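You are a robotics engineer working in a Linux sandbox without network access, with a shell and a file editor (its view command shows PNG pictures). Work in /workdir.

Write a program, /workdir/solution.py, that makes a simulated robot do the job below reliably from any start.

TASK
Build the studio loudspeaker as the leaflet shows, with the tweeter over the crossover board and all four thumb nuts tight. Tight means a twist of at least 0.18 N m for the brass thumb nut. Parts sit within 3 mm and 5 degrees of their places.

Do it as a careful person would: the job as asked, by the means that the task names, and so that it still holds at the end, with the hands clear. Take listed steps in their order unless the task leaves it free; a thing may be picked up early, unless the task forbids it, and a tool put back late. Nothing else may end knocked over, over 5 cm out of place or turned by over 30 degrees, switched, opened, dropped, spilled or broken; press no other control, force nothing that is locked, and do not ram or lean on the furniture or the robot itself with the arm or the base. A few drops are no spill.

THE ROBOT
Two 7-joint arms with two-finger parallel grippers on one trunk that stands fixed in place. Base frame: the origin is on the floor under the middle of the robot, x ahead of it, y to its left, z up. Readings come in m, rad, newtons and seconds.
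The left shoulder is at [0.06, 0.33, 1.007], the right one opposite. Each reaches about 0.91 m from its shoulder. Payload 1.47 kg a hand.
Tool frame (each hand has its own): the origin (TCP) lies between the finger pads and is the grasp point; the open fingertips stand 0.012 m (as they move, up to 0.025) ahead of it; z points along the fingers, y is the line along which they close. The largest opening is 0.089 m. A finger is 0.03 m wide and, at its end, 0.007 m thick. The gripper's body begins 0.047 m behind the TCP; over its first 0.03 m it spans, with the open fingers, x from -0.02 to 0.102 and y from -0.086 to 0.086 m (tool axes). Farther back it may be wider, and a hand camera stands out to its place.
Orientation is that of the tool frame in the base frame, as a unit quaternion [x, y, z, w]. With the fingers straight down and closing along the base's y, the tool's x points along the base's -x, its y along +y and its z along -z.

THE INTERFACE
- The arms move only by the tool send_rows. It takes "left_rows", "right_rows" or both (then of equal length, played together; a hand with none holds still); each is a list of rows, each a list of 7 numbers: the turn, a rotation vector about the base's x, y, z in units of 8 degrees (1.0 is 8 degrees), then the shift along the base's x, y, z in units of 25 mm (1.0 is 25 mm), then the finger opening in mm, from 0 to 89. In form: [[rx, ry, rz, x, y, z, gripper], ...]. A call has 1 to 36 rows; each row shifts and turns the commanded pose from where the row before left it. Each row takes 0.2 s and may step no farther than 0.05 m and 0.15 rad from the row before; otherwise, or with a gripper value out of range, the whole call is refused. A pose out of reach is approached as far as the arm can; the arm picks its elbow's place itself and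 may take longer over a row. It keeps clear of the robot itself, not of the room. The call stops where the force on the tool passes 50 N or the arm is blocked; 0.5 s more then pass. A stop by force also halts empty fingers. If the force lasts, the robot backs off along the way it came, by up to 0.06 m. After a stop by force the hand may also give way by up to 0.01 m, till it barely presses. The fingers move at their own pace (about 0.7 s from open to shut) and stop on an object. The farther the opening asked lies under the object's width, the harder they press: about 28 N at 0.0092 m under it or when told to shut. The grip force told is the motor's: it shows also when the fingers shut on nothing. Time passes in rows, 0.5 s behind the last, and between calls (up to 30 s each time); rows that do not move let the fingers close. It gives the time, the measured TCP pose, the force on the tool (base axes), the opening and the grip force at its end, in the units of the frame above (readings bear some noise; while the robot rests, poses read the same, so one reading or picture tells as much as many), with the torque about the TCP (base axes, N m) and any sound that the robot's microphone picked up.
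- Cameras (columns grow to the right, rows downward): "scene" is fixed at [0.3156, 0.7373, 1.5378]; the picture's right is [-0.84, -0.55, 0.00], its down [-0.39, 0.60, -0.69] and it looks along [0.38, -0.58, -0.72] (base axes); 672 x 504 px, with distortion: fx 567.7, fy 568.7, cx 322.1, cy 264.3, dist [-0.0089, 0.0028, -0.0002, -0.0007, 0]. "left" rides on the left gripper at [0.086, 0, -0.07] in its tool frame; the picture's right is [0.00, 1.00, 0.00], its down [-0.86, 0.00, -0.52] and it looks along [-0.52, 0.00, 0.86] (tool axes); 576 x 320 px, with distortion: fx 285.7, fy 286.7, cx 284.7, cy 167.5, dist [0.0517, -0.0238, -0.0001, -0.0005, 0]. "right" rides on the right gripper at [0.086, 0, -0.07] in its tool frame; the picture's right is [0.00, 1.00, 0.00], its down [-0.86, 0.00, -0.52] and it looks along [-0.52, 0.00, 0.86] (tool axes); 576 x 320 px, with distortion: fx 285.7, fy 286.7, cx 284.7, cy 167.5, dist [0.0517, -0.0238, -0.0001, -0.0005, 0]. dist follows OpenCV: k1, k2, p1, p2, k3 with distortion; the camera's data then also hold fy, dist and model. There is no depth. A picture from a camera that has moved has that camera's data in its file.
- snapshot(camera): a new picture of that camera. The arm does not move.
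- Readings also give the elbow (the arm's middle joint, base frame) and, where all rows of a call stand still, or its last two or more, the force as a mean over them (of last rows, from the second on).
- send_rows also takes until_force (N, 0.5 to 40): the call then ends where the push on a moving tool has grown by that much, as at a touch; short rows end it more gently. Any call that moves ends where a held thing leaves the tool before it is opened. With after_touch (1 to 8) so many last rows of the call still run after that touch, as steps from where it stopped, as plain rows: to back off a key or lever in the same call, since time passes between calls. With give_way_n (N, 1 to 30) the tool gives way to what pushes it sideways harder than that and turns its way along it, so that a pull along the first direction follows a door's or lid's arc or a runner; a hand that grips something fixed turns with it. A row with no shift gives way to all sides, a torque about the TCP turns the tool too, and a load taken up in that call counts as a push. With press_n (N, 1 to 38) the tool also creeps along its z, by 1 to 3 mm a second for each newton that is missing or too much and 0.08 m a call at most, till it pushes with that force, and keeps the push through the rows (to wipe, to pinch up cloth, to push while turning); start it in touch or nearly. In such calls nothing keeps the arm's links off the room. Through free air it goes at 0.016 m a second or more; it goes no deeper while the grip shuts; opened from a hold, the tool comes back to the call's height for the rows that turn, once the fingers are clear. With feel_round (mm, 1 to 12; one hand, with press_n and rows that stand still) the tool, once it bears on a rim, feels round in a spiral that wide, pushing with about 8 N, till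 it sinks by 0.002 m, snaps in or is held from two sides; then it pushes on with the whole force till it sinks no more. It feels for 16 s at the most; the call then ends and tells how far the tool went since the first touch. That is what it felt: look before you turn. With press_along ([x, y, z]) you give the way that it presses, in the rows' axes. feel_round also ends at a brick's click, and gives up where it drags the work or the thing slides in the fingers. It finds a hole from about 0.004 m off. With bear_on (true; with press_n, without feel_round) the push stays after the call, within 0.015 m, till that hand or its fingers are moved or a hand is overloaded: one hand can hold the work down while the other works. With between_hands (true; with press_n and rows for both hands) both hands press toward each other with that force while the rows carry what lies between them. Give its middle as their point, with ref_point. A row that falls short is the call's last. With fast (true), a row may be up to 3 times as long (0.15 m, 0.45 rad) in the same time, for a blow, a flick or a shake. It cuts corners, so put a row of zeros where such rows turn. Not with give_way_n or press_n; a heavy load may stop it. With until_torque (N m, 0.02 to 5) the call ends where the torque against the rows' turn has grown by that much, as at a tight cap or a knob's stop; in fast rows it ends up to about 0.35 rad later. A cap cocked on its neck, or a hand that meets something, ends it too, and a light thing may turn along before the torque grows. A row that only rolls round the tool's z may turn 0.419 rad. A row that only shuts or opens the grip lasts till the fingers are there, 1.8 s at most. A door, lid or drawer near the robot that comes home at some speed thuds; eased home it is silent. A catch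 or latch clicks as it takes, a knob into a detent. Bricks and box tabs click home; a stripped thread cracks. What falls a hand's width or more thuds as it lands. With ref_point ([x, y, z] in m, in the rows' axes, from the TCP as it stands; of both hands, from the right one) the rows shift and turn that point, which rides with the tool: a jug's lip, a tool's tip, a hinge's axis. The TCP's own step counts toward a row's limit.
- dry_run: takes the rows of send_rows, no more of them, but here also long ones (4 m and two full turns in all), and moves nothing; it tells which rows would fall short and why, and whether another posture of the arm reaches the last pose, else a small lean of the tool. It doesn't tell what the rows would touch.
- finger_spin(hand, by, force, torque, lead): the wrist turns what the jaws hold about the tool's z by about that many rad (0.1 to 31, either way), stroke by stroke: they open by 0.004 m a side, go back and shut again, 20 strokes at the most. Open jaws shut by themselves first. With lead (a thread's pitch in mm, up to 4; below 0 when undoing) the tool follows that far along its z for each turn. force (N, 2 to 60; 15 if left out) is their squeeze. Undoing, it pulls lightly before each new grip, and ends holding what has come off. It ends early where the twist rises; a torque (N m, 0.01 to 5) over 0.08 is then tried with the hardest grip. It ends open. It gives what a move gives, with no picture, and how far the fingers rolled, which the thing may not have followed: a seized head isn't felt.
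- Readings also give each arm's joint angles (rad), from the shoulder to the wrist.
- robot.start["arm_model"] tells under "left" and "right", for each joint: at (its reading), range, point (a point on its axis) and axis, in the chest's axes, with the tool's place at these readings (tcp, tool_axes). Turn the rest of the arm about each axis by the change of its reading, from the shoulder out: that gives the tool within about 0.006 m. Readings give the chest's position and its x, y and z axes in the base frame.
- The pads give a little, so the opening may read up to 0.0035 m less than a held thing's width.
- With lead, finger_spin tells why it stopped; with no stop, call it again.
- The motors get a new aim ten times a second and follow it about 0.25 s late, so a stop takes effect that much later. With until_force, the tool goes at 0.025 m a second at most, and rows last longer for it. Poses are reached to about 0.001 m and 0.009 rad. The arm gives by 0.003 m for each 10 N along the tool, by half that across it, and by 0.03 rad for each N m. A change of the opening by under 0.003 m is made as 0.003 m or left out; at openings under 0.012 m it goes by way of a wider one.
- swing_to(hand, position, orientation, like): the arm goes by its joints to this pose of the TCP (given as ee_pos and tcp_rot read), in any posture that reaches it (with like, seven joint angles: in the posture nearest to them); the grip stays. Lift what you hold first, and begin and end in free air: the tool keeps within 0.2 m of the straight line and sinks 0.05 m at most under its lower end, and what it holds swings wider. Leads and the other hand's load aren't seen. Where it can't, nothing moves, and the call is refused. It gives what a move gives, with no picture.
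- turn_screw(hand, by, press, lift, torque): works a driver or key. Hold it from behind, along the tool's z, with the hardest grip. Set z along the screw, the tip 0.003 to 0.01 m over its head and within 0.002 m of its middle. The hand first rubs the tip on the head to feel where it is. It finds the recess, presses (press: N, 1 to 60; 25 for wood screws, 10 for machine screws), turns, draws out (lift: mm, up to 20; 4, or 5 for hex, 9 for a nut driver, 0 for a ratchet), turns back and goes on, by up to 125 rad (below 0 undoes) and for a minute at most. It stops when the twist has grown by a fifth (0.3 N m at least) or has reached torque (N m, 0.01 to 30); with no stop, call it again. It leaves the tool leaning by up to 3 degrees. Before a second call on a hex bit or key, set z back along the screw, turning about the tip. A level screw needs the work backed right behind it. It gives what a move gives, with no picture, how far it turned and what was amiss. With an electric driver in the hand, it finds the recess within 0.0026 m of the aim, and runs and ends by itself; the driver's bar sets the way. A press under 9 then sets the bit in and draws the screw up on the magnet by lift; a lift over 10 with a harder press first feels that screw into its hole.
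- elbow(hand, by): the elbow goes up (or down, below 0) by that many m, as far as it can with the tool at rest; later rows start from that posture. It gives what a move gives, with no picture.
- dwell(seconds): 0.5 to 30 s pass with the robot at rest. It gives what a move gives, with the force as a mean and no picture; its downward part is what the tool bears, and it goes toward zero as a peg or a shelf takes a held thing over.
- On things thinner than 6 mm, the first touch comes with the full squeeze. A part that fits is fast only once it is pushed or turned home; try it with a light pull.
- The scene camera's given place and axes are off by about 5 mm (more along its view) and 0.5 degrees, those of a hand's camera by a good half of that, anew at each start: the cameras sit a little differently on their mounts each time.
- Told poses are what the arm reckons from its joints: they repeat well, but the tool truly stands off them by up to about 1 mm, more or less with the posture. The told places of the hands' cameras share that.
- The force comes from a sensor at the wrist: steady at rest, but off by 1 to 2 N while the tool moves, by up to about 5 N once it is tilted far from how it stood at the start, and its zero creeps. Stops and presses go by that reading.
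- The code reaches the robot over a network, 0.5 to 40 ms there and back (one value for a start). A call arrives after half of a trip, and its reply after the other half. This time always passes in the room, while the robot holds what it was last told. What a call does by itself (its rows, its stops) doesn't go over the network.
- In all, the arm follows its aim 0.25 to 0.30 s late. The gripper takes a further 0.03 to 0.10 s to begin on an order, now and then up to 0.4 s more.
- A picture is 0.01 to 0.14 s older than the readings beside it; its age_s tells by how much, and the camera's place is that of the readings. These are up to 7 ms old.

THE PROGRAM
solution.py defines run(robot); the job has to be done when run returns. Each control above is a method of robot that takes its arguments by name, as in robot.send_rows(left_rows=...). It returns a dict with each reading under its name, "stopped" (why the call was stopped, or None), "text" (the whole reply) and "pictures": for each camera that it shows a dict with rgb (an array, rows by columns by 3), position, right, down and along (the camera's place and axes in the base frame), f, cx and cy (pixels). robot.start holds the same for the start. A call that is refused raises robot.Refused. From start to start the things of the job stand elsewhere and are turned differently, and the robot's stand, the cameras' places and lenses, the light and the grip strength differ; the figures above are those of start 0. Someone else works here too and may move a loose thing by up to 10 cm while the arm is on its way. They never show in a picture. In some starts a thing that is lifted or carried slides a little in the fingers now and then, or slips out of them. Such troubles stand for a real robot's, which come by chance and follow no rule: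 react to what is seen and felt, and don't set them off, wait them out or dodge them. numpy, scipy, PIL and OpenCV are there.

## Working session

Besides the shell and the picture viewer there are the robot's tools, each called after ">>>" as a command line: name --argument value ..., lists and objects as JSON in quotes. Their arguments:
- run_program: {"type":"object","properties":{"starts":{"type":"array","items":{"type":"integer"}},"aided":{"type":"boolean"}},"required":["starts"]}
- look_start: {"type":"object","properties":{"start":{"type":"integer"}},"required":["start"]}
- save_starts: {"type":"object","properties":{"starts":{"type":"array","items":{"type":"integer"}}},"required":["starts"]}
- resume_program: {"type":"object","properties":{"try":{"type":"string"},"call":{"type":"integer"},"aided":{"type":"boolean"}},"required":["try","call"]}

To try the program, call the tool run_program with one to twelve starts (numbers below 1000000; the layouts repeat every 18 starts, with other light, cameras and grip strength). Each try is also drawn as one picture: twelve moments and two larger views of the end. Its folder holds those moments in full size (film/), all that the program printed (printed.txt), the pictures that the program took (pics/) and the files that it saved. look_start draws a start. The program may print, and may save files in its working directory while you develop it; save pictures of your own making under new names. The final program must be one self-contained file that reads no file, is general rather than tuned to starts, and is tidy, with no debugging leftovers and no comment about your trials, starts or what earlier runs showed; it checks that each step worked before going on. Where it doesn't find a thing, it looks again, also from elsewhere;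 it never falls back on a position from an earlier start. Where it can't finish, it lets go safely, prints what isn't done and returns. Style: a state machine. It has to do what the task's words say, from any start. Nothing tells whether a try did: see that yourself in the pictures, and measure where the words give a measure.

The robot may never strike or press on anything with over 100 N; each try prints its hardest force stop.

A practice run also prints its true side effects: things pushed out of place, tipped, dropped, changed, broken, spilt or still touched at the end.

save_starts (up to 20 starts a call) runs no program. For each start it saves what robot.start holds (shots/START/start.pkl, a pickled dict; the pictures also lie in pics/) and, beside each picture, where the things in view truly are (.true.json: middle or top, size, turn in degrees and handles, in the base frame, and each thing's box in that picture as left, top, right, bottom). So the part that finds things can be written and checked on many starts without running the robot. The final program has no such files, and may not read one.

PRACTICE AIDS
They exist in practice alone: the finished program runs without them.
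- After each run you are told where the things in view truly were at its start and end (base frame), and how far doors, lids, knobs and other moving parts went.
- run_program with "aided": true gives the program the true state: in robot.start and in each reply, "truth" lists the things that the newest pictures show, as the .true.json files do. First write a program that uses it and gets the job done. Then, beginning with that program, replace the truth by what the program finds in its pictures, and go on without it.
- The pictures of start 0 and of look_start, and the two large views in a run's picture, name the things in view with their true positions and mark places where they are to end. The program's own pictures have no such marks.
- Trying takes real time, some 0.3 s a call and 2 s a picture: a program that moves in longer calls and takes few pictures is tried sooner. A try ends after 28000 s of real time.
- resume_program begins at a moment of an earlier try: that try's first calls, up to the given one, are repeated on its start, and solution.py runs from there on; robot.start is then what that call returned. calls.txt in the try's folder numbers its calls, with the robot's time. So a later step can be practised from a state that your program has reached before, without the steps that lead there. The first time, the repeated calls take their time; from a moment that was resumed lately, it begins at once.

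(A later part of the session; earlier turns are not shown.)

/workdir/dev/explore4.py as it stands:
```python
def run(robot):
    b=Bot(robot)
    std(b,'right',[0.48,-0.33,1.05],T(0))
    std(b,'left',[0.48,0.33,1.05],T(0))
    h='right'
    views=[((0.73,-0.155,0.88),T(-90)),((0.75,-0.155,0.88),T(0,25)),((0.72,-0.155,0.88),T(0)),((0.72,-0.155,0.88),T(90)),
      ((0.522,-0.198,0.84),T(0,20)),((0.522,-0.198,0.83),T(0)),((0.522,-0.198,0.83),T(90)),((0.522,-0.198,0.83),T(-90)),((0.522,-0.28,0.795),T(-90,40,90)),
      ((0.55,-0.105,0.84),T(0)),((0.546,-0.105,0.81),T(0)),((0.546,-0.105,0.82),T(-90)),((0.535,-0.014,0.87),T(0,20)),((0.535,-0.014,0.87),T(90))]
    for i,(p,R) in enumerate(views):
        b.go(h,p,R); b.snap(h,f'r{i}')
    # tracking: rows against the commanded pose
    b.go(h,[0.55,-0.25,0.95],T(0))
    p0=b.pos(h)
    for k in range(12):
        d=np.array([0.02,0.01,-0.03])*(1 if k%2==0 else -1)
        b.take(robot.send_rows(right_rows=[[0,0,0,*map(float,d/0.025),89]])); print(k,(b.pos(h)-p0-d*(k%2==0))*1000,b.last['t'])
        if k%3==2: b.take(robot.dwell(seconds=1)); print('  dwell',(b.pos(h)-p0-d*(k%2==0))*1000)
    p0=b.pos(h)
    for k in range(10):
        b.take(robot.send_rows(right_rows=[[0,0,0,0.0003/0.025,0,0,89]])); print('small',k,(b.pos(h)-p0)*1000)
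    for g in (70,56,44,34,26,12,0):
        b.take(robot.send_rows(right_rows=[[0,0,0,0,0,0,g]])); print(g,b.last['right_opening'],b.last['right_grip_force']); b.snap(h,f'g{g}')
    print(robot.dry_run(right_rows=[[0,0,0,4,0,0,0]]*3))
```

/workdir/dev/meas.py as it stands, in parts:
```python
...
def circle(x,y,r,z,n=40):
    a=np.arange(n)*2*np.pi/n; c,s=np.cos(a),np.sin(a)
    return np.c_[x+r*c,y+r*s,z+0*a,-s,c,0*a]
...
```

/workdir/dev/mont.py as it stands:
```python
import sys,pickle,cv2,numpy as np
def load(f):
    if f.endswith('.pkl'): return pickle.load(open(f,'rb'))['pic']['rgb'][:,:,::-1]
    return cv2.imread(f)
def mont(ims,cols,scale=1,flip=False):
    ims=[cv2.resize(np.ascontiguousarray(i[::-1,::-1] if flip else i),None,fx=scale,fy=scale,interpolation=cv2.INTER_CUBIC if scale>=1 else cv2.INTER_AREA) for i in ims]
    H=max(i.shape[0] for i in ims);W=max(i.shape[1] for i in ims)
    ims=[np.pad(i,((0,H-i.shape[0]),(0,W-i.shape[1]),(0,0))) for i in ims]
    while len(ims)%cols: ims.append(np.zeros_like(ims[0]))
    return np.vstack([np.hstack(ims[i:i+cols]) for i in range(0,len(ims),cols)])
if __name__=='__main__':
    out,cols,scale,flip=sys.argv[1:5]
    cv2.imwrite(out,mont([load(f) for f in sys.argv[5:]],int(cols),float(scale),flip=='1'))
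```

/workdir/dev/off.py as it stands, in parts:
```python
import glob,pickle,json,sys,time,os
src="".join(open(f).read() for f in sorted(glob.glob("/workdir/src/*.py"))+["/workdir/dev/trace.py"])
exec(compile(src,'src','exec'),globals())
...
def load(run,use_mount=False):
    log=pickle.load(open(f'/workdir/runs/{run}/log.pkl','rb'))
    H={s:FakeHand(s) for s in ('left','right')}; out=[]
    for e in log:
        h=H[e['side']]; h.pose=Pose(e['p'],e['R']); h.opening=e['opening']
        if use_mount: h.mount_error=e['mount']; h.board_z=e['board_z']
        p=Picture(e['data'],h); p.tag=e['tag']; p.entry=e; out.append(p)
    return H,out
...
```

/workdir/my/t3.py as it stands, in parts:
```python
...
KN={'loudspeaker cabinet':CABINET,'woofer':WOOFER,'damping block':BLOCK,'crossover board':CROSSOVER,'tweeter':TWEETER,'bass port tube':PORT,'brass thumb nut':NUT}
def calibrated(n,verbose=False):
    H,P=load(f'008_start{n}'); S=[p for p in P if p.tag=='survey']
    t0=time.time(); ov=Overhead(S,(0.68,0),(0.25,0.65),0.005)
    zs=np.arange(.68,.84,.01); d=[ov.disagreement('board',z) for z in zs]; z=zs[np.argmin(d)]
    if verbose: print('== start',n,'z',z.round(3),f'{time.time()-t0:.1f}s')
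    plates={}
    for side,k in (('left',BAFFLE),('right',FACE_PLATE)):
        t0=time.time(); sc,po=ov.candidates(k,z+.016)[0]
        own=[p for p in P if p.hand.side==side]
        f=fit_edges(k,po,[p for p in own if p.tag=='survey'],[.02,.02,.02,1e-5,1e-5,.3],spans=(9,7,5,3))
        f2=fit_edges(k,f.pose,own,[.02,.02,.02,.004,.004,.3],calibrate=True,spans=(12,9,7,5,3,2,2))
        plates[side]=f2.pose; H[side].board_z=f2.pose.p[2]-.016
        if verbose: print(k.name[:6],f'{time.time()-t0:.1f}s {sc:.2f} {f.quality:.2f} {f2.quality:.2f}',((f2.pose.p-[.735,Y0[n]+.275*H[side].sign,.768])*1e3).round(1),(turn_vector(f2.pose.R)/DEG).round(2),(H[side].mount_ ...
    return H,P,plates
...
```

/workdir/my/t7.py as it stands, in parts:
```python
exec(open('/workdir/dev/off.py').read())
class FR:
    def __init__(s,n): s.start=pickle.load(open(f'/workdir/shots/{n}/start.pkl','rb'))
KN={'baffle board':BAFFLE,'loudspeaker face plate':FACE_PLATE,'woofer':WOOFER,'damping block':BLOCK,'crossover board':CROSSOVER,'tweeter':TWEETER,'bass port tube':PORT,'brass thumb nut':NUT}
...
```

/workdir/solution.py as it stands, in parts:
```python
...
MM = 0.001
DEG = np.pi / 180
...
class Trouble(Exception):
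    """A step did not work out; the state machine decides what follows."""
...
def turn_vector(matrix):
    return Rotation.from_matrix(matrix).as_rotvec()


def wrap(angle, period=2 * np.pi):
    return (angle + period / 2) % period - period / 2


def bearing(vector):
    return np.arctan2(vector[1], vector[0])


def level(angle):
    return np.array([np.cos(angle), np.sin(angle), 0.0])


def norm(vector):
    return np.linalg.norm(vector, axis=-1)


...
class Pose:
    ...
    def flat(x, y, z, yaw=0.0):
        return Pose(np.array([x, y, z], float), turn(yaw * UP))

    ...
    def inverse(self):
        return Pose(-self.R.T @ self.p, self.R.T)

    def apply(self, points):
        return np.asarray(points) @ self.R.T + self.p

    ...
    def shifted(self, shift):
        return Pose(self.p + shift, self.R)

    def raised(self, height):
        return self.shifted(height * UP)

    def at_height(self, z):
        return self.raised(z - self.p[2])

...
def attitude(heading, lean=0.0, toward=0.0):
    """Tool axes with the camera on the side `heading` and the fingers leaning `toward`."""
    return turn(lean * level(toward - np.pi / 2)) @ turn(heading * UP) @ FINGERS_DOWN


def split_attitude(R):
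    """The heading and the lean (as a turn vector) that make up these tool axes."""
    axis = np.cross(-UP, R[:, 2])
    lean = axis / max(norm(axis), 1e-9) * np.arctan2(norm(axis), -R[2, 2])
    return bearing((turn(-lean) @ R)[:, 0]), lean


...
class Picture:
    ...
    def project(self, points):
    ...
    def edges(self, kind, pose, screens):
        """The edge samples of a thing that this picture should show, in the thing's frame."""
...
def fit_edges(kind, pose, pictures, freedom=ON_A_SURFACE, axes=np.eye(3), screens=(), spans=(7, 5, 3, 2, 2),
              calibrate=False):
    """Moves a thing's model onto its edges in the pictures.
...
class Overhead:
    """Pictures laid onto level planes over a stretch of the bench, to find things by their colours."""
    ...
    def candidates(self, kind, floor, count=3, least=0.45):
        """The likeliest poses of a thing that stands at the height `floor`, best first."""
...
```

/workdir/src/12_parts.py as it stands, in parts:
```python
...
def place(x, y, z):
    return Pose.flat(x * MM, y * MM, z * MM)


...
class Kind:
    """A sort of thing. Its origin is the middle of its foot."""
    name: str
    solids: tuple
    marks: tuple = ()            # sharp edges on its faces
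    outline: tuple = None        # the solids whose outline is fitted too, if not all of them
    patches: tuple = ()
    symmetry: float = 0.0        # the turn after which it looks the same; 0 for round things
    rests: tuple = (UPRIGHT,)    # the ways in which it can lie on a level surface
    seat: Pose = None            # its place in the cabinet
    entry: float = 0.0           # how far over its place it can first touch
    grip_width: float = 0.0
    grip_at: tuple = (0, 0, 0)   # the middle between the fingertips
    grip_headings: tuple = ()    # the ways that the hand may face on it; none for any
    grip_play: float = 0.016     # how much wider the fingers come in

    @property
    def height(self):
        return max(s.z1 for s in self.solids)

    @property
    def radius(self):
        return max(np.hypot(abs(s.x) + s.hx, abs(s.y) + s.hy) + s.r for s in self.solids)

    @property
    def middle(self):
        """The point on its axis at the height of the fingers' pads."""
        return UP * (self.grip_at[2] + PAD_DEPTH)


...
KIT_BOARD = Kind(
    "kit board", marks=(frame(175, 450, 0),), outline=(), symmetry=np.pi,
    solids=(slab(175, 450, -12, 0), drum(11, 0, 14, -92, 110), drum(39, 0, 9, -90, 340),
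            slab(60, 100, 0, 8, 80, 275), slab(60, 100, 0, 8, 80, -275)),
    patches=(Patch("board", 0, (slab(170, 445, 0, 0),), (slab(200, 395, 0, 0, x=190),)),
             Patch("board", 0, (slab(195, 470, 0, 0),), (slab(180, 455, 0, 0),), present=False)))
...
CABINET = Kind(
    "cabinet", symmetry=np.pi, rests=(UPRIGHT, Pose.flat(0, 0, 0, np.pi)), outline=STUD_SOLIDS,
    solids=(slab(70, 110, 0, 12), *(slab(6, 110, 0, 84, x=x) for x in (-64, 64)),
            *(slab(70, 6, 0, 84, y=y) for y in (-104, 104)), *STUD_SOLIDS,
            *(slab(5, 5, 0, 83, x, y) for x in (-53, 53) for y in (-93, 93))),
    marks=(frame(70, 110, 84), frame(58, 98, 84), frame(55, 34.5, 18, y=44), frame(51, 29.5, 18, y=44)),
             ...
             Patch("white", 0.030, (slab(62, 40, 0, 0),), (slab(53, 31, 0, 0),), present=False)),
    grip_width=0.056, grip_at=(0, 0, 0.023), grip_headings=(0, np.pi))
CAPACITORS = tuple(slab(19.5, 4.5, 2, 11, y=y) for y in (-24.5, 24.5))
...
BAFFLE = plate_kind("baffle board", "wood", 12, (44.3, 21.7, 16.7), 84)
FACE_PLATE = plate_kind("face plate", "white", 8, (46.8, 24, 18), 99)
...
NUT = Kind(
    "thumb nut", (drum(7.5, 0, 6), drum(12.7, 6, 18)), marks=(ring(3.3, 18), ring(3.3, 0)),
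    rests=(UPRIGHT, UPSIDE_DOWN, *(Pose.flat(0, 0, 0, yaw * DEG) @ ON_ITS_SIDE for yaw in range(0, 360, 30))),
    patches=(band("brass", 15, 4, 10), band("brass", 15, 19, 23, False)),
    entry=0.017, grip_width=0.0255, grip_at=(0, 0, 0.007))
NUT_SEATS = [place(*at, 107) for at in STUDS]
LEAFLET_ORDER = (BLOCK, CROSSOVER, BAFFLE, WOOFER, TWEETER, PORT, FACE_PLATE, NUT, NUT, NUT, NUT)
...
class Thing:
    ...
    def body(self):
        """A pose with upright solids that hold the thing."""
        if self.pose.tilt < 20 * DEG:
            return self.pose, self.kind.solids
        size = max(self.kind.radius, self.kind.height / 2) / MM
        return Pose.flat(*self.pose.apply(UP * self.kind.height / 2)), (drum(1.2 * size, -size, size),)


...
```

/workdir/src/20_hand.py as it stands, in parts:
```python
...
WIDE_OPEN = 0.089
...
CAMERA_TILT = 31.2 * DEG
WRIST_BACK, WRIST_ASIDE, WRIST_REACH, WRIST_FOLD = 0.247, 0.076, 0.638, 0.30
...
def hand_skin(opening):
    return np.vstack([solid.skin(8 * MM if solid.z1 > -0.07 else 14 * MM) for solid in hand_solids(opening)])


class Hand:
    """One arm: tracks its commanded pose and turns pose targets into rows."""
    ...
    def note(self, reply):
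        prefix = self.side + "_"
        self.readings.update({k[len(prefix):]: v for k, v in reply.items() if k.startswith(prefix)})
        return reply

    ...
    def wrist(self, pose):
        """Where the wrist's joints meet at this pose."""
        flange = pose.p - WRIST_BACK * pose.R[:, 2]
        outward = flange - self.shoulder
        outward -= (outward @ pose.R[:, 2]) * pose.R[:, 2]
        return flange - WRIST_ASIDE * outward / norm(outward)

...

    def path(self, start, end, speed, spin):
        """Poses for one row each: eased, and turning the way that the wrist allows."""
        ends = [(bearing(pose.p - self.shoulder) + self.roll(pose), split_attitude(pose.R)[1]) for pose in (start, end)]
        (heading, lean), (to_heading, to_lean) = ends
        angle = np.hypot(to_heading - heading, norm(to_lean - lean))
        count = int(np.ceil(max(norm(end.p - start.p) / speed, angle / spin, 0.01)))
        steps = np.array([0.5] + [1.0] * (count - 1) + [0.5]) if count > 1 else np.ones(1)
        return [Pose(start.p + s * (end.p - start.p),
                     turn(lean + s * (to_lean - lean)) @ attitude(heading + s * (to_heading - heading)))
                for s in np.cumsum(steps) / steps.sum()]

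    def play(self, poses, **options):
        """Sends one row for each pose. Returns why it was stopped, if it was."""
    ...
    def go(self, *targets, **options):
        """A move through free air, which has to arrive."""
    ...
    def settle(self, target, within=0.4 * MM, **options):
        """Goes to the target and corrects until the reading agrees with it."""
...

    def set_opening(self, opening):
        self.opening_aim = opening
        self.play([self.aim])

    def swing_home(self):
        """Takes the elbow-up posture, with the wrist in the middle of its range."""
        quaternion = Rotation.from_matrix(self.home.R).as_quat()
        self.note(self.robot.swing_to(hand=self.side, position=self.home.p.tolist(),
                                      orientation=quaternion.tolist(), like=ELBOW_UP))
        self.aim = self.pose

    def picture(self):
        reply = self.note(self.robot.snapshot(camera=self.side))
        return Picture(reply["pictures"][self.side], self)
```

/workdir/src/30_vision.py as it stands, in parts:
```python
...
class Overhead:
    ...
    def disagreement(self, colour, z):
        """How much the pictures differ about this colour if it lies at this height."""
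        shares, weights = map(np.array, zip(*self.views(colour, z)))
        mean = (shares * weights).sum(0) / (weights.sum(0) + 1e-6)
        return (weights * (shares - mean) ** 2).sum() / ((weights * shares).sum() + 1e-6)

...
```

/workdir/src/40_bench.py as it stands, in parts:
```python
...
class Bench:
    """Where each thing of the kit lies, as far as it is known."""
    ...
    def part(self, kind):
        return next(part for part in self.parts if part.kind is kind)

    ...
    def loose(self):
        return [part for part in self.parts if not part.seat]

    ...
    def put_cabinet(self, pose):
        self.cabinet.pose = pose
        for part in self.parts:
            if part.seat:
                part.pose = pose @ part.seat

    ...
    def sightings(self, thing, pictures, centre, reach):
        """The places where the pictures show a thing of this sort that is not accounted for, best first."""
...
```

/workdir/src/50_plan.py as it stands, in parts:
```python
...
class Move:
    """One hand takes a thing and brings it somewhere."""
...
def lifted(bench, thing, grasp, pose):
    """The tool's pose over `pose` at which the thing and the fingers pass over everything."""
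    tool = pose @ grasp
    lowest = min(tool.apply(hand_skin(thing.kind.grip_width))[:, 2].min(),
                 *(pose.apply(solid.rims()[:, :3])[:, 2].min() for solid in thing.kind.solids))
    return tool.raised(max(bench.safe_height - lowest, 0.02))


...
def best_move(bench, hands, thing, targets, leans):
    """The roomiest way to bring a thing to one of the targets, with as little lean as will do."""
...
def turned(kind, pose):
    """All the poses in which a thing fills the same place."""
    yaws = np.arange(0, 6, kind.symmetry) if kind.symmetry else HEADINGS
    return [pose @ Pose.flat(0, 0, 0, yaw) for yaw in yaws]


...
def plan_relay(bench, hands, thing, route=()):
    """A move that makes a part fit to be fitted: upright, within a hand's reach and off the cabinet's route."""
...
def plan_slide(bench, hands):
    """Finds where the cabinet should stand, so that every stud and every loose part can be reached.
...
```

```bash
cd /workdir && cat > src/60_job.py <<'EOF'


# ------------------------------------------------------------- the state machine

class State(Enum):
    SURVEY = auto()
    SEARCH = auto()
    CHOOSE = auto()
    TAKE = auto()
    SLIDE = auto()
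    SET_DOWN = auto()
    FIT = auto()
    TIGHTEN = auto()
    RECOVER = auto()
    FINISH = auto()
    DONE = auto()


LOOK_DOWN = attitude(0, CAMERA_TILT, 0)
GOOD_FIT = 0.55
IN_THE_FINGERS = np.array([4 * MM, 0.5 * MM, 3 * MM, 0.01, 0.08, 0.02])    # how far a held thing may be off, tool axes
ON_THE_BOARD = np.array([0.01, 0.01, 1.5 * MM, 1e-5, 1e-5, 0.1])


class Assembly:
    def __init__(self, robot):
        self.robot = robot
        self.hands = [Hand(robot, "left"), Hand(robot, "right")]
        self.bench = Bench()
        self.move = None
        self.searches = 0
        self.troubles = 0
        self.state = State.SURVEY

    def run(self):
        steps = {State.SURVEY: self.survey, State.SEARCH: self.search, State.CHOOSE: self.choose,
                 State.TAKE: self.take, State.SLIDE: self.slide, State.SET_DOWN: self.set_down,
                 State.FIT: self.fit, State.TIGHTEN: self.tighten, State.RECOVER: self.recover,
                 State.FINISH: self.finish}
        while self.state is not State.DONE:
            checkpoint(self)  #D
            try:
                self.state = steps[self.state]()
            except (Trouble, self.robot.Refused) as trouble:
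                print(f"{self.state.name.lower()}: {trouble}")
                self.state = State.DONE if self.state is State.FINISH else State.RECOVER

    # -- states

    def survey(self):
        """Finds the kit, and learns from the two plates how each camera sits on its hand."""
        bench, pictures = self.bench, []
        for hand in self.hands:
            hand.swing_home()
            for y in (0.08, 0.27, 0.43):
                hand.go(Pose(np.array([0.58, y * hand.sign, hand.home.p[2]]), LOOK_DOWN))
                pictures.append(hand.picture())
        overhead = Overhead(pictures, (0.68, 0), (0.27, 0.68), 5 * MM)
        height = min(np.arange(0.62, 0.88, 0.01), key=lambda z: overhead.disagreement("board", z))
        plates = [bench.part(kind) for kind in (BAFFLE, FACE_PLATE)]
        for plate in plates:
            for _, guess in overhead.candidates(plate.kind, height, 1):
                plate.pose = guess
        if not all(plate.pose for plate in plates):
            raise Trouble("the plates are not in sight")
        for hand, plate in zip(self.hands, sorted(plates, key=lambda plate: -plate.pose.p[1])):
            self.calibrate(hand, plate, [picture for picture in pictures if picture.hand is hand])
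        height = np.mean([plate.pose.p[2] for plate in plates]) - PLATE_RISER
        middle = np.mean([plate.pose.p for plate in plates], 0)
        guess = Pose.flat(*middle[:2], height, plates[0].pose.yaw) @ place(-80, 0, 0)
        bench.board.pose = fit_edges(KIT_BOARD, guess, pictures, screens=[plate.body() for plate in plates]).pose
        trace("board", bench.board.pose.p, bench.board.pose.yaw)  #D
        bench.search(pictures)
        return State.SEARCH

    def search(self):
        """Looks from more places for whatever has not been found."""
        bench, pictures = self.bench, []
        for ahead, aside in ((0.105, 0.10), (-0.08, 0.12), (-0.08, 0.36), (0.09, 0.36)):
            if not bench.missing:
                self.searches = 0
                return State.CHOOSE
            for hand in self.hands:
                offset = 0.03 * level(2.4 * self.searches) * bool(self.searches)
                point = bench.board.pose.apply((ahead, aside * hand.sign, 0.26)) + offset
                self.travel(hand, hand.nearest(Pose(point, LOOK_DOWN)), WIDE_OPEN)
                pictures.append(hand.picture())
            bench.search(pictures)
        self.searches += 1
        if bench.missing and self.searches >= 3:
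            return State.FINISH
        return State.SEARCH

    def choose(self):
        """Decides on the next move: making room first, then the leaflet's steps in their order."""
        bench, hands = self.bench, self.hands
        if bench.missing:
            return State.SEARCH
        if not bench.loose:
            return State.FINISH
        slide = None if bench.part(BAFFLE).seat else plan_slide(bench, hands)
        if slide:
            route, in_way = slide
            self.move = (plan_relay(bench, hands, in_way[0], route) if in_way else
                         best_move(bench, hands, bench.cabinet, lambda grasp: route[-1:], [0]))
            if self.move and not in_way:
                self.move.route = route
        else:
            due = [part for part in bench.loose if part.kind is bench.loose[0].kind]
            plans = (plan(bench, hands, part) for plan in (plan_fitting, plan_relay) for part in due)
            self.move = next(filter(None, plans), None)
        if not self.move:
            raise Trouble("no way to go on was found")
        trace(describe(self.move))  #D
        return State.TAKE

    def take(self):
        """Looks at the thing again from above and from close by, then grips it."""
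        bench, move = self.bench, self.move
        hand, thing, kind = move.hand, move.thing, move.thing.kind
        if move.seat and kind in (BAFFLE, FACE_PLATE):
            self.travel(hand, lifted(bench, thing, move.grasp, move.target), WIDE_OPEN)
            self.look_at_work(hand.picture())
        self.travel(hand, lifted(bench, thing, move.grasp, thing.pose), WIDE_OPEN)
        pictures = [hand.picture()]
        if not self.look_again(thing, pictures):
            return State.CHOOSE
        hand.opening_aim = kind.grip_width + kind.grip_play
        clearance = kind.height - kind.grip_at[2] + 0.012 if kind is not CABINET else 0.04
        hand.play([hand.aim] * 2)
        hand.go(*hand.downward((thing.pose @ move.grasp).raised(clearance)), speed=0.025)
        pictures.append(hand.picture())
        if not self.look_again(thing, pictures):
            return State.CHOOSE
        tool = thing.pose @ move.grasp
        hand.settle(tool.raised(clearance), 0.7 * MM)
        if hand.lower(clearance, 5) > 3 * MM:
            raise Trouble(f"the fingers met something on their way to the {kind.name}")
        before = hand.pose
        hand.set_opening(max(kind.grip_width - kind.squeeze, 0))
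        trace("  grip", hand.opening, hand.readings["grip_force"], hand.force, (hand.pose.p - tool.p) / MM)  #D
        if not self.holds():
            raise Trouble(f"the fingers did not close on the {kind.name}")
        centring = before.R[:, 1] * ((before.p - tool.p) @ before.R[:, 1])
        move.grasp = thing.pose.shifted(centring).inverse() @ before
        if move.route:
            return State.SLIDE
        hand.go(hand.aim.raised(0.02), speed=0.006)
        hand.go(lifted(bench, thing, move.grasp, thing.pose), speed=0.02)
        trace("  lifted", hand.opening, hand.force, hand.readings["wrist_torque"])  #D
        return State.FIT if move.seat else State.SET_DOWN

    def slide(self):
        """Draws the cabinet over the board by its near wall."""
        move, hand = self.move, self.move.hand
        start = hand.aim
        stopped = hand.move(*(start.shifted(pose.p - move.route[0].p) for pose in move.route[1:]),
                            speed=0.005, until_force=20)
        trace("  slid", stopped, hand.force)  #D
        self.bench.put_cabinet(hand.pose @ move.grasp.inverse())
        self.let_go(0.02)
        self.bench.put_cabinet(Pose.flat(*self.bench.cabinet.pose.p[:2], move.route[0].p[2], self.bench.cabinet.pose.yaw))
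        self.look_again(self.bench.cabinet, [hand.picture()])
        return State.CHOOSE

    def set_down(self):
        """Puts the held thing on the board."""
        move, hand, thing = self.move, self.move.hand, self.move.thing
        self.travel(hand, lifted(self.bench, thing, move.grasp, move.target))
        self.look_at_load(hand.picture())
        hand.go(*hand.downward((move.target @ move.grasp).raised(0.012)), speed=0.02)
        left = hand.lower(0.015, 2.5)
        trace("  set down", left, hand.force)  #D
        thing.pose = move.target
        self.let_go(thing.kind.grip_play)
        self.look_again(thing, [hand.picture()])
        return State.CHOOSE

    def fit(self):
        """Lines the held part up with its place and lowers it home."""
        bench, move, hand, thing, kind = self.bench, self.move, self.move.hand, self.move.thing, self.move.thing.kind
        self.travel(hand, lifted(bench, thing, move.grasp, move.target))
        over = kind.entry + 6 * MM
        for _ in range(4):
            picture = hand.picture()
            self.look_at_load(picture)
            self.look_at_work(picture)
            tool = (move.target @ move.grasp).raised(over)
            trace("  align", (tool.p - hand.pose.p) / MM, turn_vector(tool.R @ hand.pose.R.T) / DEG)  #D
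            if norm(tool.p - hand.pose.p) < 1.5 * MM and norm((tool.p - hand.pose.p)[:2]) < 0.45 * MM:
                break
            hand.go(*hand.downward(tool), speed=0.015)
            hand.settle(tool, 0.3 * MM)
        hand.lower(hand.pose.p[2] - tool.p[2] + over + 3 * MM, 4)
        short = hand.pose.p[2] - (tool.p[2] - over)
        trace("  short by", short / MM, hand.force, (hand.pose.p - tool.p)[:2] / MM)  #D
        hand.picture()  #D
        if kind is NUT:
            return State.TIGHTEN
        thing.seat = move.seat = bench.cabinet.pose.inverse() @ move.target
        thing.pose = move.target
        self.let_go(RELEASE_PLAY)
        hand.picture()  #D
        return State.CHOOSE

    def tighten(self):
        return State.DONE

    def recover(self):
        return State.DONE

    def finish(self):
        for hand in self.hands:
            self.travel(hand, hand.home)
        return State.DONE

    # -- helpers

    def calibrate(self, hand, plate, pictures):
        free = [0.02, 0.02, 0.02, 1e-5, 1e-5, 0.3]
        plate.pose = fit_edges(plate.kind, plate.pose, pictures, free, spans=(9, 7, 5, 3)).pose
        for heading, lean, back, up in ((-90, 0, 0.025, 0.13), (0, 28, 0, 0.12), (0, 0, 0.025, 0.11), (90, 0, 0.025, 0.13)):
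            view = Pose(plate.pose.p + (-back, 0, up), attitude(heading * DEG * hand.sign, lean * DEG, 0))
            hand.go(hand.nearest(view))
            pictures.append(hand.picture())
        hand.go(hand.aim.at_height(hand.home.p[2] - 0.06).shifted((-0.06, 0, 0)), hand.home)
        fit = fit_edges(plate.kind, plate.pose, pictures, [*free[:3], 0.004, 0.004, 0.3],
                        spans=(12, 9, 7, 5, 3, 2, 2), calibrate=True)
        trace("calibrated", fit.quality, fit.pose.p, hand.mount_error / MM)  #D
        if fit.quality < GOOD_FIT:
            raise Trouble(f"the {plate.kind.name} is not where it seemed to be")
        plate.pose = Pose.flat(*fit.pose.p, fit.pose.yaw)

    def travel(self, hand, target, opening=None):
        """Moves a hand over everything to the target, with the other hand out of its way."""
        for other in self.hands:
            if other is not hand and norm(other.aim.p - other.home.p) > 0.01:
                other.go(*self.over_everything(other, other.home))
        way = self.over_everything(hand, target)
        if opening is not None and norm(way[0].p - hand.aim.p) > 5 * MM:
            hand.go(way.pop(0))
        if opening is not None:
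            hand.opening_aim = opening
        hand.go(*way, speed=0.04 if opening is not None else 0.025)

    def over_everything(self, hand, target):
        lowest = hand.aim.apply(hand_skin(round(hand.opening_aim, 3)))[:, 2].min()
        start = hand.aim.raised(max(self.bench.safe_height - lowest, 0))
        if start.p[2] > target.p[2]:
            return [start, hand.nearest(target.at_height(start.p[2])), target]
        return [start, hand.nearest(start.at_height(min(target.p[2], start.p[2] + 0.04))), target]

    def holds(self):
        kind = self.move.thing.kind
        return abs(self.move.hand.opening - kind.grip_width) < 0.6 * kind.squeeze + 2 * MM

    def let_go(self, play):
        hand = self.move.hand
        hand.set_opening(max(hand.opening, self.move.thing.kind.grip_width) + play)
        hand.go(hand.aim.raised(0.02), speed=0.008)
        hand.go(self.over_everything(hand, hand.aim)[0], speed=0.025)
        hand.set_opening(WIDE_OPEN)

    def look_again(self, thing, pictures):
        """Refines where a thing lies. Returns whether it is still where it was thought to be."""
        bench, old = self.bench, thing.pose
        screens = [other.body() for other in bench.things(thing)]
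        fit = fit_edges(thing.kind, old, pictures, ON_THE_BOARD, screens=screens, spans=(10, 7, 5, 3, 2))
        trace("  look again", round(fit.quality, 2), fit.count, (fit.pose.p - old.p) / MM, round(wrap(fit.pose.yaw - old.yaw) / DEG, 2))  #D
        if fit.quality > GOOD_FIT:
            pose = fit.pose
        else:
            pose = next(iter(bench.sightings(thing, pictures[-1:], old.p, (0.14, 0.14))), None)
        if thing is bench.cabinet and pose:
            bench.put_cabinet(pose)
        thing.pose = pose
        return fit.quality > GOOD_FIT and norm(pose.p - old.p) < 6 * MM

    def look_at_load(self, picture):
        """Measures how the held thing sits in the fingers."""
        move, tool = self.move, picture.tool
        expected = tool @ move.grasp.inverse()
        fit = fit_edges(move.thing.kind, expected, [picture], IN_THE_FINGERS, tool.R, spans=(12, 8, 5, 3, 2, 2))
        trace("  load", round(fit.quality, 2), fit.count, tool.R.T @ (fit.pose.apply(move.thing.kind.middle) - expected.apply(move.thing.kind.middle)) / MM, tool.R.T @ turn_vector(fit.pose.R @ expected.R.T) / DEG)  #D
        shown(picture, move.thing.kind, fit.pose)  #D
        if not self.holds():
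            raise Trouble(f"the {move.thing.kind.name} has slipped out")
        move.grasp = fit.pose.inverse() @ tool

    def look_at_work(self, picture):
        """Measures where the cabinet stands, by the edges that matter for the part on its way."""
        bench, move = self.bench, self.move
        top = next((part for part in (bench.part(FACE_PLATE), bench.part(BAFFLE)) if part.seat), bench.cabinet)
        screens = [thing.body() for thing in bench.things(top, move.thing)]
        if self.state is State.FIT:
            screens.append((picture.tool @ move.grasp.inverse(), move.thing.kind.solids))
        fit = fit_edges(top.kind, top.pose, [picture], ON_THE_BOARD, screens=screens, spans=(10, 7, 5, 3, 2))
        trace("  work", round(fit.quality, 2), fit.count, (fit.pose.p - top.pose.p) / MM, round(wrap(fit.pose.yaw - top.pose.yaw) / DEG, 2))  #D
        shown(picture, top.kind, fit.pose, screens)  #D
        if fit.quality > GOOD_FIT and fit.count > 60:
            change = fit.pose @ top.pose.inverse()
            bench.put_cabinet(change @ bench.cabinet.pose)
        seat = bench.cabinet.pose @ move.seat
        move.target = min(turned(move.thing.kind, seat), key=lambda pose: abs(wrap(pose.yaw - move.target.yaw)))


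def run(robot):
    Assembly(robot).run()
EOF
python3 - <<'EOF'
s=open('/workdir/src/20_hand.py').read()
s=s.replace('''    def path(self''','''    def nearest(self, pose):
        """The pose, drawn toward the shoulder as far as it takes to reach it."""
        while norm(self.wrist(pose) - self.shoulder) > WRIST_REACH:
            pose = pose.shifted(-3 * MM * level(bearing(pose.p - self.shoulder)))
        return pose

    def downward(self, target):
        """The way to a target below: across first, then straight down."""
        return [target.at_height(max(self.aim.p[2], target.p[2])), target]

    def path(self''')
s=s.replace('''    def set_opening(''','''    def lower(self, depth, force):
        """Creeps straight down until it touches something. Returns how much of the way is left."""
        start, z = self.aim, self.pose.p[2]
        count = int(np.ceil(depth / (1.3 * MM)))
        self.play([start.raised(-depth * (i + 1) / count) for i in range(count)], until_force=force)
        return depth - (z - self.pose.p[2])

    def set_opening(''')
open('/workdir/src/20_hand.py','w').write(s)
s=open('/workdir/src/12_parts.py').read()
s=s.replace("    grip_play: float = 0.016     # how much wider the fingers come in\n","    grip_play: float = 0.016     # how much wider the fingers come in\n    squeeze: float = 0.012       # how far under its width the fingers are sent\n")
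s=s.replace("grip_at=(0, 0, 0.023), grip_headings=(0, np.pi))","grip_at=(0, 0, 0.023), grip_headings=(0, np.pi), squeeze=0.007)")
open('/workdir/src/12_parts.py','w').write(s)
EOF
cat > dev/trace.py <<'EOF'


import pickle, base64, zlib, os, time
np.set_printoptions(precision=4, suppress=True, linewidth=170)
_lines = []; _pics = []; _states = {}; _calls = [0]; _shown = []
QUIET = True
def trace(*a):
    _lines.append(f'[{_calls[0]}] ' + ' '.join(np.array2string(x, precision=4 if np.abs(x).max() < 1.1 and x.size and abs(x.flat[0]) > .3 else 2) if isinstance(x, np.ndarray) else f'{x:.4g}' if isinstance(x, float) else str(x) for x in a))
    if not QUIET: __builtins_print(_lines[-1])
__builtins_print = print
def describe(m):
    a = split_attitude((m.thing.pose @ m.grasp).R); c = split_attitude((m.target @ m.grasp).R)
    return (f'{"FIT" if m.seat else "SLIDE" if m.route else "RELAY"} {m.thing.kind.name} ({m.thing.pose.p[0]:.3f},{m.thing.pose.p[1]:.3f},t{m.thing.pose.tilt/DEG:.0f}) {m.hand.side} '
            f'h{a[0]/DEG:.0f}/{norm(a[1])/DEG:.0f}>h{c[0]/DEG:.0f}/{norm(c[1])/DEG:.0f} room {m.room*1e3:.1f} to ({m.target.p[0]:.3f},{m.target.p[1]:.3f},t{m.target.tilt/DEG:.0f})')
def shown(picture, kind, pose, screens=()):
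    s = picture.edges(kind, pose, screens)
    if hasattr(picture, 'entry'): picture.entry['dots'].append(picture.project(pose.apply(s[:, :3]))); picture.entry['fits'].append((kind.name, pose.p, pose.R))
KINDS = {k.name: k for k in (KIT_BOARD, CABINET, *LEAFLET_ORDER)}
def _enc(x):
    if isinstance(x, Pose): return ('P', x.p, x.R, next((i for i, s in enumerate(NUT_SEATS) if s is x), None))
    if isinstance(x, (list, tuple)): return ('L', [_enc(v) for v in x])
    return ('V', x)
def _dec(x):
    if x[0] == 'P': return NUT_SEATS[x[3]] if x[3] is not None else Pose(x[1], x[2])
    if x[0] == 'L': return [_dec(v) for v in x[1]]
    return x[1]
def checkpoint(job):
    b = job.bench; things = [b.board, b.cabinet, *b.parts]; m = job.move
    _states[_calls[0], job.state.name] = dict(
        things=[{k: _enc(v) for k, v in vars(t).items() if k != 'kind'} for t in things],
        hands=[{k: _enc(v) for k, v in vars(h).items() if k not in ('robot',)} for h in pickle_hands(job)],
        move=m and dict({k: _enc(v) for k, v in vars(m).items() if k not in ('hand', 'thing')}, hand=job.hands.index(m.hand), thing=things.index(m.thing)),
        job={k: v for k, v in vars(job).items() if isinstance(v, (int, float))}, state=job.state.name)
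    _states[_calls[0], job.state.name] = pickle.loads(pickle.dumps(_states[_calls[0], job.state.name]))
    trace('==', job.state.name)
    if STOP(job): job.state = State.DONE; raise StopIteration
def pickle_hands(job): return job.hands
def STOP(job): return False
def restore(job, s):
    b = job.bench; things = [b.board, b.cabinet, *b.parts]
    for t, d in zip(things, s['things']):
        for k, v in d.items(): setattr(t, k, _dec(v))
    for h, d in zip(job.hands, s['hands']):
        for k, v in d.items(): setattr(h, k, _dec(v))
    if s['move']:
        d = dict(s['move']); hand, thing = job.hands[d.pop('hand')], things[d.pop('thing')]
        job.move = Move(hand=hand, thing=thing, **{k: _dec(v) for k, v in d.items()})
    vars(job).update(s['job']); job.state = State[s['state']]
EOF
cat > dev/wrap.py <<'EOF'
_picture = Hand.picture
def _logged(self):
    p = _picture(self)
    p.entry = dict(data=p.data, side=self.side, p=p.tool.p, R=p.tool.R, opening=p.opening, tag=_calls[0], mount=self.mount_error.copy(), dots=[], fits=[], board_z=None)
    _pics.append(p.entry)
    return p
Hand.picture = _logged
def print(*a):
    trace('!!', *a); __builtins_print(f'[{_calls[0]}]', *a)
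class Counting:
    def __init__(s, robot, start=None): s.r = robot; s.start = start or robot.start; s.Refused = robot.Refused
    def __getattr__(s, name):
        def call(**kw):
            _calls[0] += 1
            reply = getattr(s.r, name)(**kw)
            if reply.get('stopped') or name not in ('send_rows', 'snapshot', 'swing_to') or 'feel_round' in kw: trace('    ~', name, reply.get('stopped'), '|', reply['text'][:TEXT].replace('\n', ' ; '))
            return reply
        return call
TEXT = 0
RESUME = None
def EXPERIMENT(job): job.run()
def run(robot):
    import traceback
    t0 = time.process_time()
    try:
        if RESUME:
            call, start, state = pickle.loads(zlib.decompress(base64.b64decode(RESUME)))
            _calls[0] = call
            job = Assembly(Counting(robot, {**start, **robot.start})); restore(job, state)
        else:
            job = Assembly(Counting(robot))
        EXPERIMENT(job)
    except StopIteration: pass
    except Exception: __builtins_print(traceback.format_exc()[-1500:])
    __builtins_print('calls', _calls[0], 'pics', len(_pics), 'cpu', round(time.process_time() - t0))
    open('trace.txt', 'w').write('\n'.join(_lines) + '\n')
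    pickle.dump(_pics, open('log.pkl', 'wb')); pickle.dump(_states, open('states.pkl', 'wb'))
EOF
cat > build.py <<'EOF'
"""build.py final | dev [extra.py] [--resume RUN CALL]"""
import sys,glob,pickle,zlib,base64,re
src=''.join(open(f).read() for f in sorted(glob.glob('/workdir/src/*.py')))
a=sys.argv[1:]
if a[0]=='final':
    src=''.join(l for l in src.splitlines(True) if not l.rstrip().endswith('#D'))
else:
    src+=open('/workdir/dev/trace.py').read()+open('/workdir/dev/wrap.py').read()
    if '--resume' in a:
        i=a.index('--resume'); run,call=a[i+1],int(a[i+2]); a=a[:i]
        S=pickle.load(open(f'/workdir/runs/{run}/states.pkl','rb')); key=[k for k in S if k[0]==call][0]
        n=int(re.search(r'start(\d+)',run).group(1))%18
        st=pickle.load(open(f'/workdir/shots/{n}/start.pkl','rb')); st={k:v for k,v in st.items() if k!='pictures'}
        src+=f"RESUME = {base64.b64encode(zlib.compress(pickle.dumps((call,st,S[key])))).decode()!r}\n"; print(key)
    for f in a[1:]: src+=open(f).read()
open('/workdir/solution.py','w').write(src); compile(src,'s','exec')
EOF
cat > dev/show.py <<'EOF'
"""show.py RUN cols scale tag... : pictures with fitted dots (tag may be a-b)"""
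import sys,pickle,cv2,numpy as np
sys.path.insert(0,'/workdir/dev'); from mont import mont
L=pickle.load(open(f'/workdir/runs/{sys.argv[1]}/log.pkl','rb')); sc=float(sys.argv[3]); ims=[]
want=lambda t: any(int(x.split('-')[0])<=t<=int(x.split('-')[-1]) for x in sys.argv[4:])
for e in L:
    if not want(e['tag']): continue
    im=(255*(np.asarray(e['data']['rgb'])[:,:,::-1]/255)**0.75).astype(np.uint8); im=cv2.resize(im,None,fx=sc,fy=sc,interpolation=cv2.INTER_CUBIC)
    for d,c in zip(e['dots'],[(0,0,255),(0,255,255),(255,0,255),(255,255,0)]*3):
        for uv in d: cv2.circle(im,tuple(np.round(((uv+.5)*sc-.5)*16).astype(int)),10,c,-1,cv2.LINE_AA,4)
    cv2.putText(im,f"{e['tag']}{e['side'][0]}",(4,16),0,.55,(255,255,255),2); ims.append(im)
cv2.imwrite('/workdir/my/a.png',mont(ims,int(sys.argv[2]))); print(len(ims))
EOF
python3 build.py dev; head -5 runs/008_start0/calls.txt | cut -c1-150
```

```text
1 3.1 s swing_to
2 6.5 s swing_to
3 8.2 s send_rows
4 8.2 s snapshot
5 10.0 s send_rows
```

>>> run_program --starts '[0]'

```text
start 0: the program ran to its end; ended at 91 s after 43 calls; force stops 0; side effects: none; picture: runs/009_start0/film.png
truly, at the start (base frame, m): crossover board middle [0.584, 0.353, 0.769], turned 79.0 degrees; damping block middle [0.535, -0.014, 0.767], turned 3.0 degrees; baffle board middle [0.735, 0.395, 0.774], turned -90.0 degrees; woofer middle [0.565, 0.46, 0.784], turned -90.0 degrees; tweeter middle [0.522, -0.198, 0.769], turned 51.0 degrees; bass port tube middle [0.501, 0.1, 0.78], turned -31.0 degrees; loudspeaker face plate middle [0.735, -0.155, 0.772], turned -90.0 degrees; brass thumb nut middle [0.639, -0.154, 0.761], turned 0.0 degrees; brass thumb nut middle [0.598, -0.135, 0.761], turned -88.0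 degrees; brass thumb nut middle [0.481, 0.194, 0.761], turned 178.0 degrees; brass thumb nut middle [0.546, -0.105, 0.761], turned 139.0 degrees; loudspeaker kit board middle [0.655, 0.12, 0.754], turned -90.0 degrees; loudspeaker cabinet middle [0.717, 0.12, 0.814], turned -90.0 degrees
truly, at the end (base frame, m): crossover board middle [0.584, 0.353, 0.769], turned 79.0 degrees; damping block middle [0.536, -0.015, 0.767], turned 3.0 degrees; baffle board middle [0.735, 0.395, 0.774], turned -90.0 degrees; woofer middle [0.565, 0.46, 0.784], turned -90.0 degrees; tweeter middle [0.522, -0.198, 0.769], turned 51.0 degrees; bass port tube middle [0.501, 0.1, 0.78], turned -31.0 degrees; loudspeaker face plate middle [0.735, -0.155, 0.772], turned -90.0 degrees; brass thumb nut middle [0.598, -0.135, 0.761], turned -88.0 degrees; brass thumb nut middle [0.481, 0.194, 0.761], turned 178.0 degrees; brass thumb nut middle [0.546, -0.105, 0.761], turned 139.0 degrees; loudspeaker kit board middle [0.655, 0.12, 0.754], turned -90.0 degrees; loudspeaker cabinet middle [0.717, 0.12, 0.814], turned -90.0 degrees
[43] take: the right arm did not get where it was sent (stopped in row 8 (right hand): the held thing left the tool; the commanded pose is now the measured one)
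calls 43 pics 16 cpu 21
```

```bash
cd /workdir && cat runs/009_start0/trace.txt | cut -c1-170; tail -8 runs/009_start0/calls.txt; python3 dev/show.py 009_start0 2 1 30-50; ls runs/009_start0/film
```

```text
[0] == SURVEY
[23] calibrated 0.9844 [0.7347 0.3939 0.7671] [ 2.14 -0.04 -1.82  0.37 -0.1  -2.1 ]
[32] calibrated 0.9647 [ 0.7338 -0.1551  0.7692] [0.05 3.86 3.16 0.95 2.26 1.94]
[32] board [0.6546 0.1205 0.7521] 0.001877
[32]   sighting cabinet [0.7168 0.1191 0.7521] 0 0.8 0.6
[32]   sighting cabinet [0.7166 0.0894 0.7521] 0 0.63 0.34
[32]   sighting cabinet [0.7166 0.1504 0.7521] 0 0.62 0.35
[32]   sighting damping block [ 0.5292 -0.0144  0.7521] 0 1 0.48
[32]   sighting crossover board [0.584  0.3518 0.7521] 0 0.82 0.81
[32]   sighting woofer [0.5653 0.4586 0.7521] 0 0.86 0.9
[32]   sighting tweeter [ 0.5208 -0.1979  0.7521] 0 0.98 0.97
[32]   sighting tweeter [0.4972 0.0957 0.7521] 0 0.47 0.35
[32]   sighting bass port tube [0.5012 0.0991 0.7521] 0 0.96 0.74
[32]   sighting bass port tube [ 0.4509 -0.0852  0.7401] 0 0.64 0.28
[32]   sighting bass port tube [0.4612 0.0697 0.7401] 0 0.54 0.27
[32]   sighting thumb nut [0.4807 0.1931 0.7521] 0 1 0.66
[32]   sighting thumb nut [ 0.597  -0.135   0.7521] 0 1 0.86
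[32]   sighting thumb nut [ 0.6382 -0.1542  0.7521] 0 1 0.82
[32]   sighting thumb nut [ 0.5449 -0.1049  0.7521] 0 0.95 0.81
[32] == SEARCH
[32] == CHOOSE
[32] RELAY damping block (0.529,-0.014,t0) right h93/0>h0/0 room 11.5 to (0.590,-0.270,t0)
[32] == TAKE
[34]   look again 0.88 138 [ 5.01 -1.17 -2.89] 0.14
[37]   look again 0.73 276 [ 0.11 -0.41  2.07] 0.02
[41]   grip 0.056 16.9 [0.2 0.1 0.7] [-0.19 -0.15  0.39]
[43]     ~ send_rows stopped in row 8 (right hand): the held thing left the tool; the commanded pose is now the measured one | 
[43] !! take: the right arm did not get where it was sent (stopped in row 8 (right hand): the held thing left the tool; the commanded pose is now the measured one)
[43] == RECOVER
36 81.5 s send_rows
37 81.5 s snapshot
38 82.3 s send_rows
39 83.2 s send_rows
40 86.5 s send_rows
41 87.7 s send_rows
42 89.2 s send_rows
43 91.4 s send_rows
3
00_0s.png
01_6s.png
02_13s.png
03_19s.png
04_28s.png
05_33s.png
06_48s.png
07_54s.png
08_78s.png
09_83s.png
10_89s.png
11_91s.png
```

View /workdir/my/a.png

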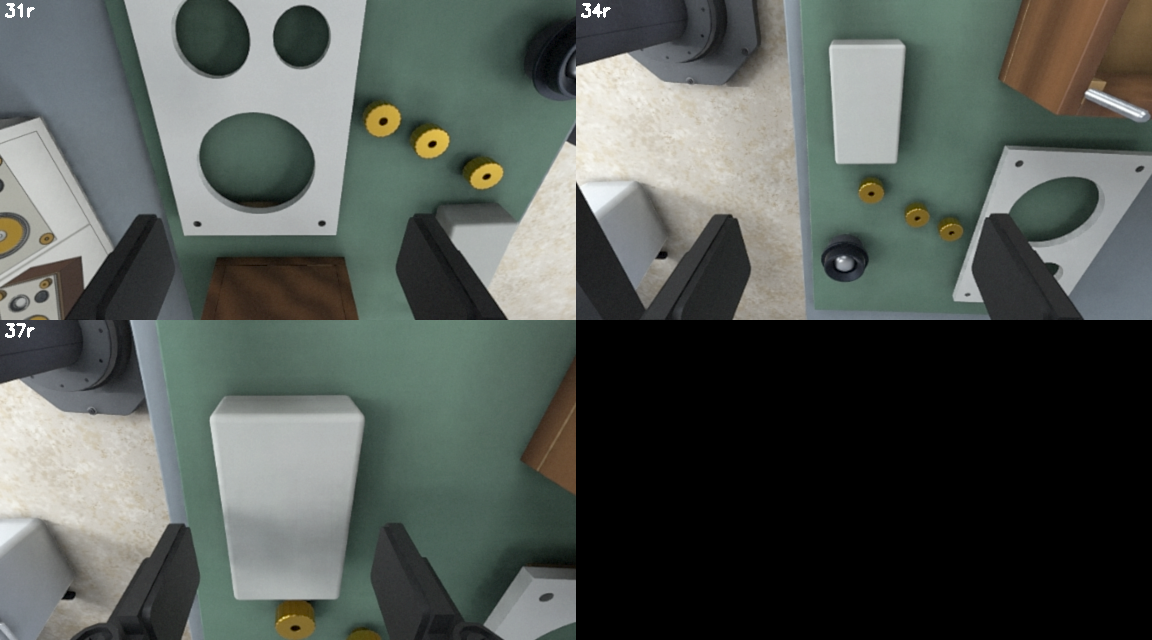

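```bash
cd /workdir && python3 dev/mont.py my/a.png 3 0.8 0 runs/009_start0/film/09* runs/009_start0/film/10* runs/009_start0/film/11*; cat runs/009_start0/printed.txt | head
```

```text
[43] take: the right arm did not get where it was sent (stopped in row 8 (right hand): the held thing left the tool; the commanded pose is now the measured one)
calls 43 pics 16 cpu 21
```

View /workdir/my/a.png

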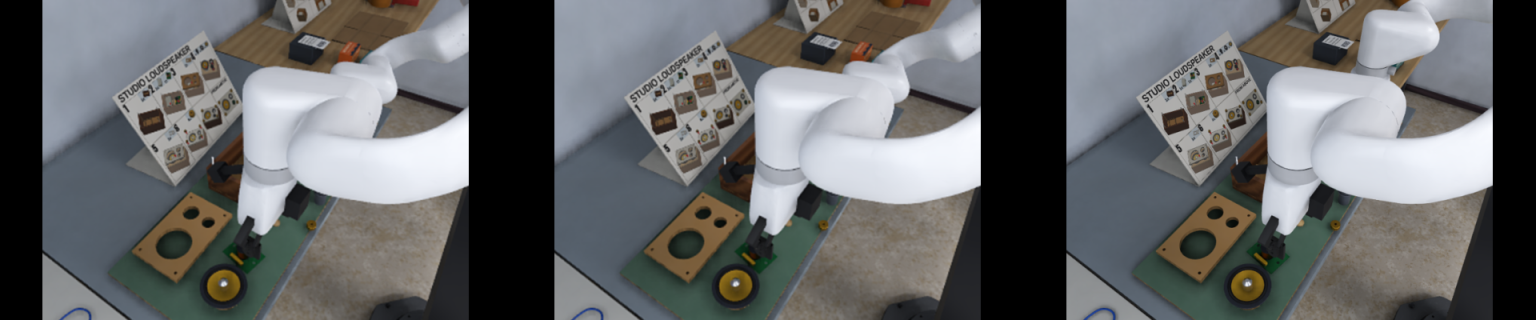

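```bash
cd /workdir && cat > my/e.py <<'EOF'
def EXPERIMENT(job):
    h=job.hands[1]; h.note(job.robot.start); h.aim=h.pose; h.opening_aim=0.049
    for i in range(7):
        h.picture(); r=h.move(h.aim.raised(0.02),speed=0.01); print(i,h.pose.p[2],h.opening,h.readings['grip_force'],h.force,r)
    h.picture()
EOF
python3 build.py dev my/e.py --resume 009_start0 32
```

```text
(32, 'SEARCH')
```

>>> resume_program --try "009_start0" --call 41

```text
start 0: the program ran to its end; ended at 97 s after 15 calls; force stops 0; side effects: none; picture: runs/010_start0/film.png
truly, at the start (base frame, m): crossover board middle [0.584, 0.353, 0.769], turned 79.0 degrees; damping block middle [0.535, -0.014, 0.767], turned 3.0 degrees; baffle board middle [0.735, 0.395, 0.774], turned -90.0 degrees; woofer middle [0.565, 0.46, 0.784], turned -90.0 degrees; tweeter middle [0.522, -0.198, 0.769], turned 51.0 degrees; bass port tube middle [0.501, 0.1, 0.78], turned -31.0 degrees; loudspeaker face plate middle [0.735, -0.155, 0.772], turned -90.0 degrees; brass thumb nut middle [0.639, -0.154, 0.761], turned 0.0 degrees; brass thumb nut middle [0.598, -0.135, 0.761], turned -88.0 degrees; brass thumb nut middle [0.481, 0.194, 0.761], turned 178.0 degrees; brass thumb nut middle [0.546, -0.105, 0.761], turned 139.0 degrees; loudspeaker kit board middle [0.655, 0.12, 0.754], turned -90.0 degrees; loudspeaker cabinet middle [0.717, 0.12, 0.814], turned -90.0 degrees
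truly, at the end (base frame, m): crossover board middle [0.584, 0.353, 0.769], turned 79.0 degrees; damping block middle [0.534, -0.014, 0.767], turned 3.0 degrees; baffle board middle [0.735, 0.395, 0.774], turned -90.0 degrees; woofer middle [0.565, 0.46, 0.784], turned -90.0 degrees; tweeter middle [0.522, -0.198, 0.769], turned 51.0 degrees; bass port tube middle [0.501, 0.1, 0.78], turned -31.0 degrees; loudspeaker face plate middle [0.735, -0.155, 0.772], turned -90.0 degrees; brass thumb nut middle [0.639, -0.154, 0.761], turned 0.0 degrees; brass thumb nut middle [0.598, -0.135, 0.761], turned -88.0 degrees; brass thumb nut middle [0.481, 0.194, 0.761], turned 178.0 degrees; brass thumb nut middle [0.546, -0.105, 0.761], turned 139.0 degrees; loudspeaker kit board middle [0.655, 0.12, 0.754], turned -90.0 degrees; loudspeaker cabinet middle [0.717, 0.12, 0.814], turned -90.0 degrees
[34] 0 0.8161 0.056 18.0 [ 0.1  0.  -0.2] None
[36] 1 0.8363 0.056 17.7 [ 0.  -0.1 -0.4] None
[38] 2 0.8562 0.056 18.0 [ 0.1  0.  -0.2] None
[40] 3 0.8766 0.056 17.0 [-0.2  0.1 -0.2] None
[42] 4 0.8963 0.056 17.5 [ 0.  -0.1 -0.4] None
[44] 5 0.9159 0.056 17.9 [-0.1  0.1 -0.5] None
[46] 6 0.9341 0.0488 0.0 [ 0.1 -0.2  0. ] stopped in row 4 (right hand): the held thing left the tool; the commanded pose is now the measured one
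calls 47 pics 8 cpu 0
```

```bash
cd /workdir && python3 dev/show.py 010_start0 4 0.7 0-100; cat runs/010_start0/calls.txt | tail -16 | tr '\n' ';'
```

```text
8
41 87.7 s send_rows;42 87.7 s snapshot;43 89.0 s send_rows;44 89.0 s snapshot;45 90.3 s send_rows;46 90.3 s snapshot;47 91.7 s send_rows;48 91.7 s snapshot;49 93.0 s send_rows;50 93.0 s snapshot;51 94.4 s send_rows;52 94.4 s snapshot;53 95.7 s send_rows;54 95.7 s snapshot;55 96.8 s send_rows;56 96.8 s snapshot;
```

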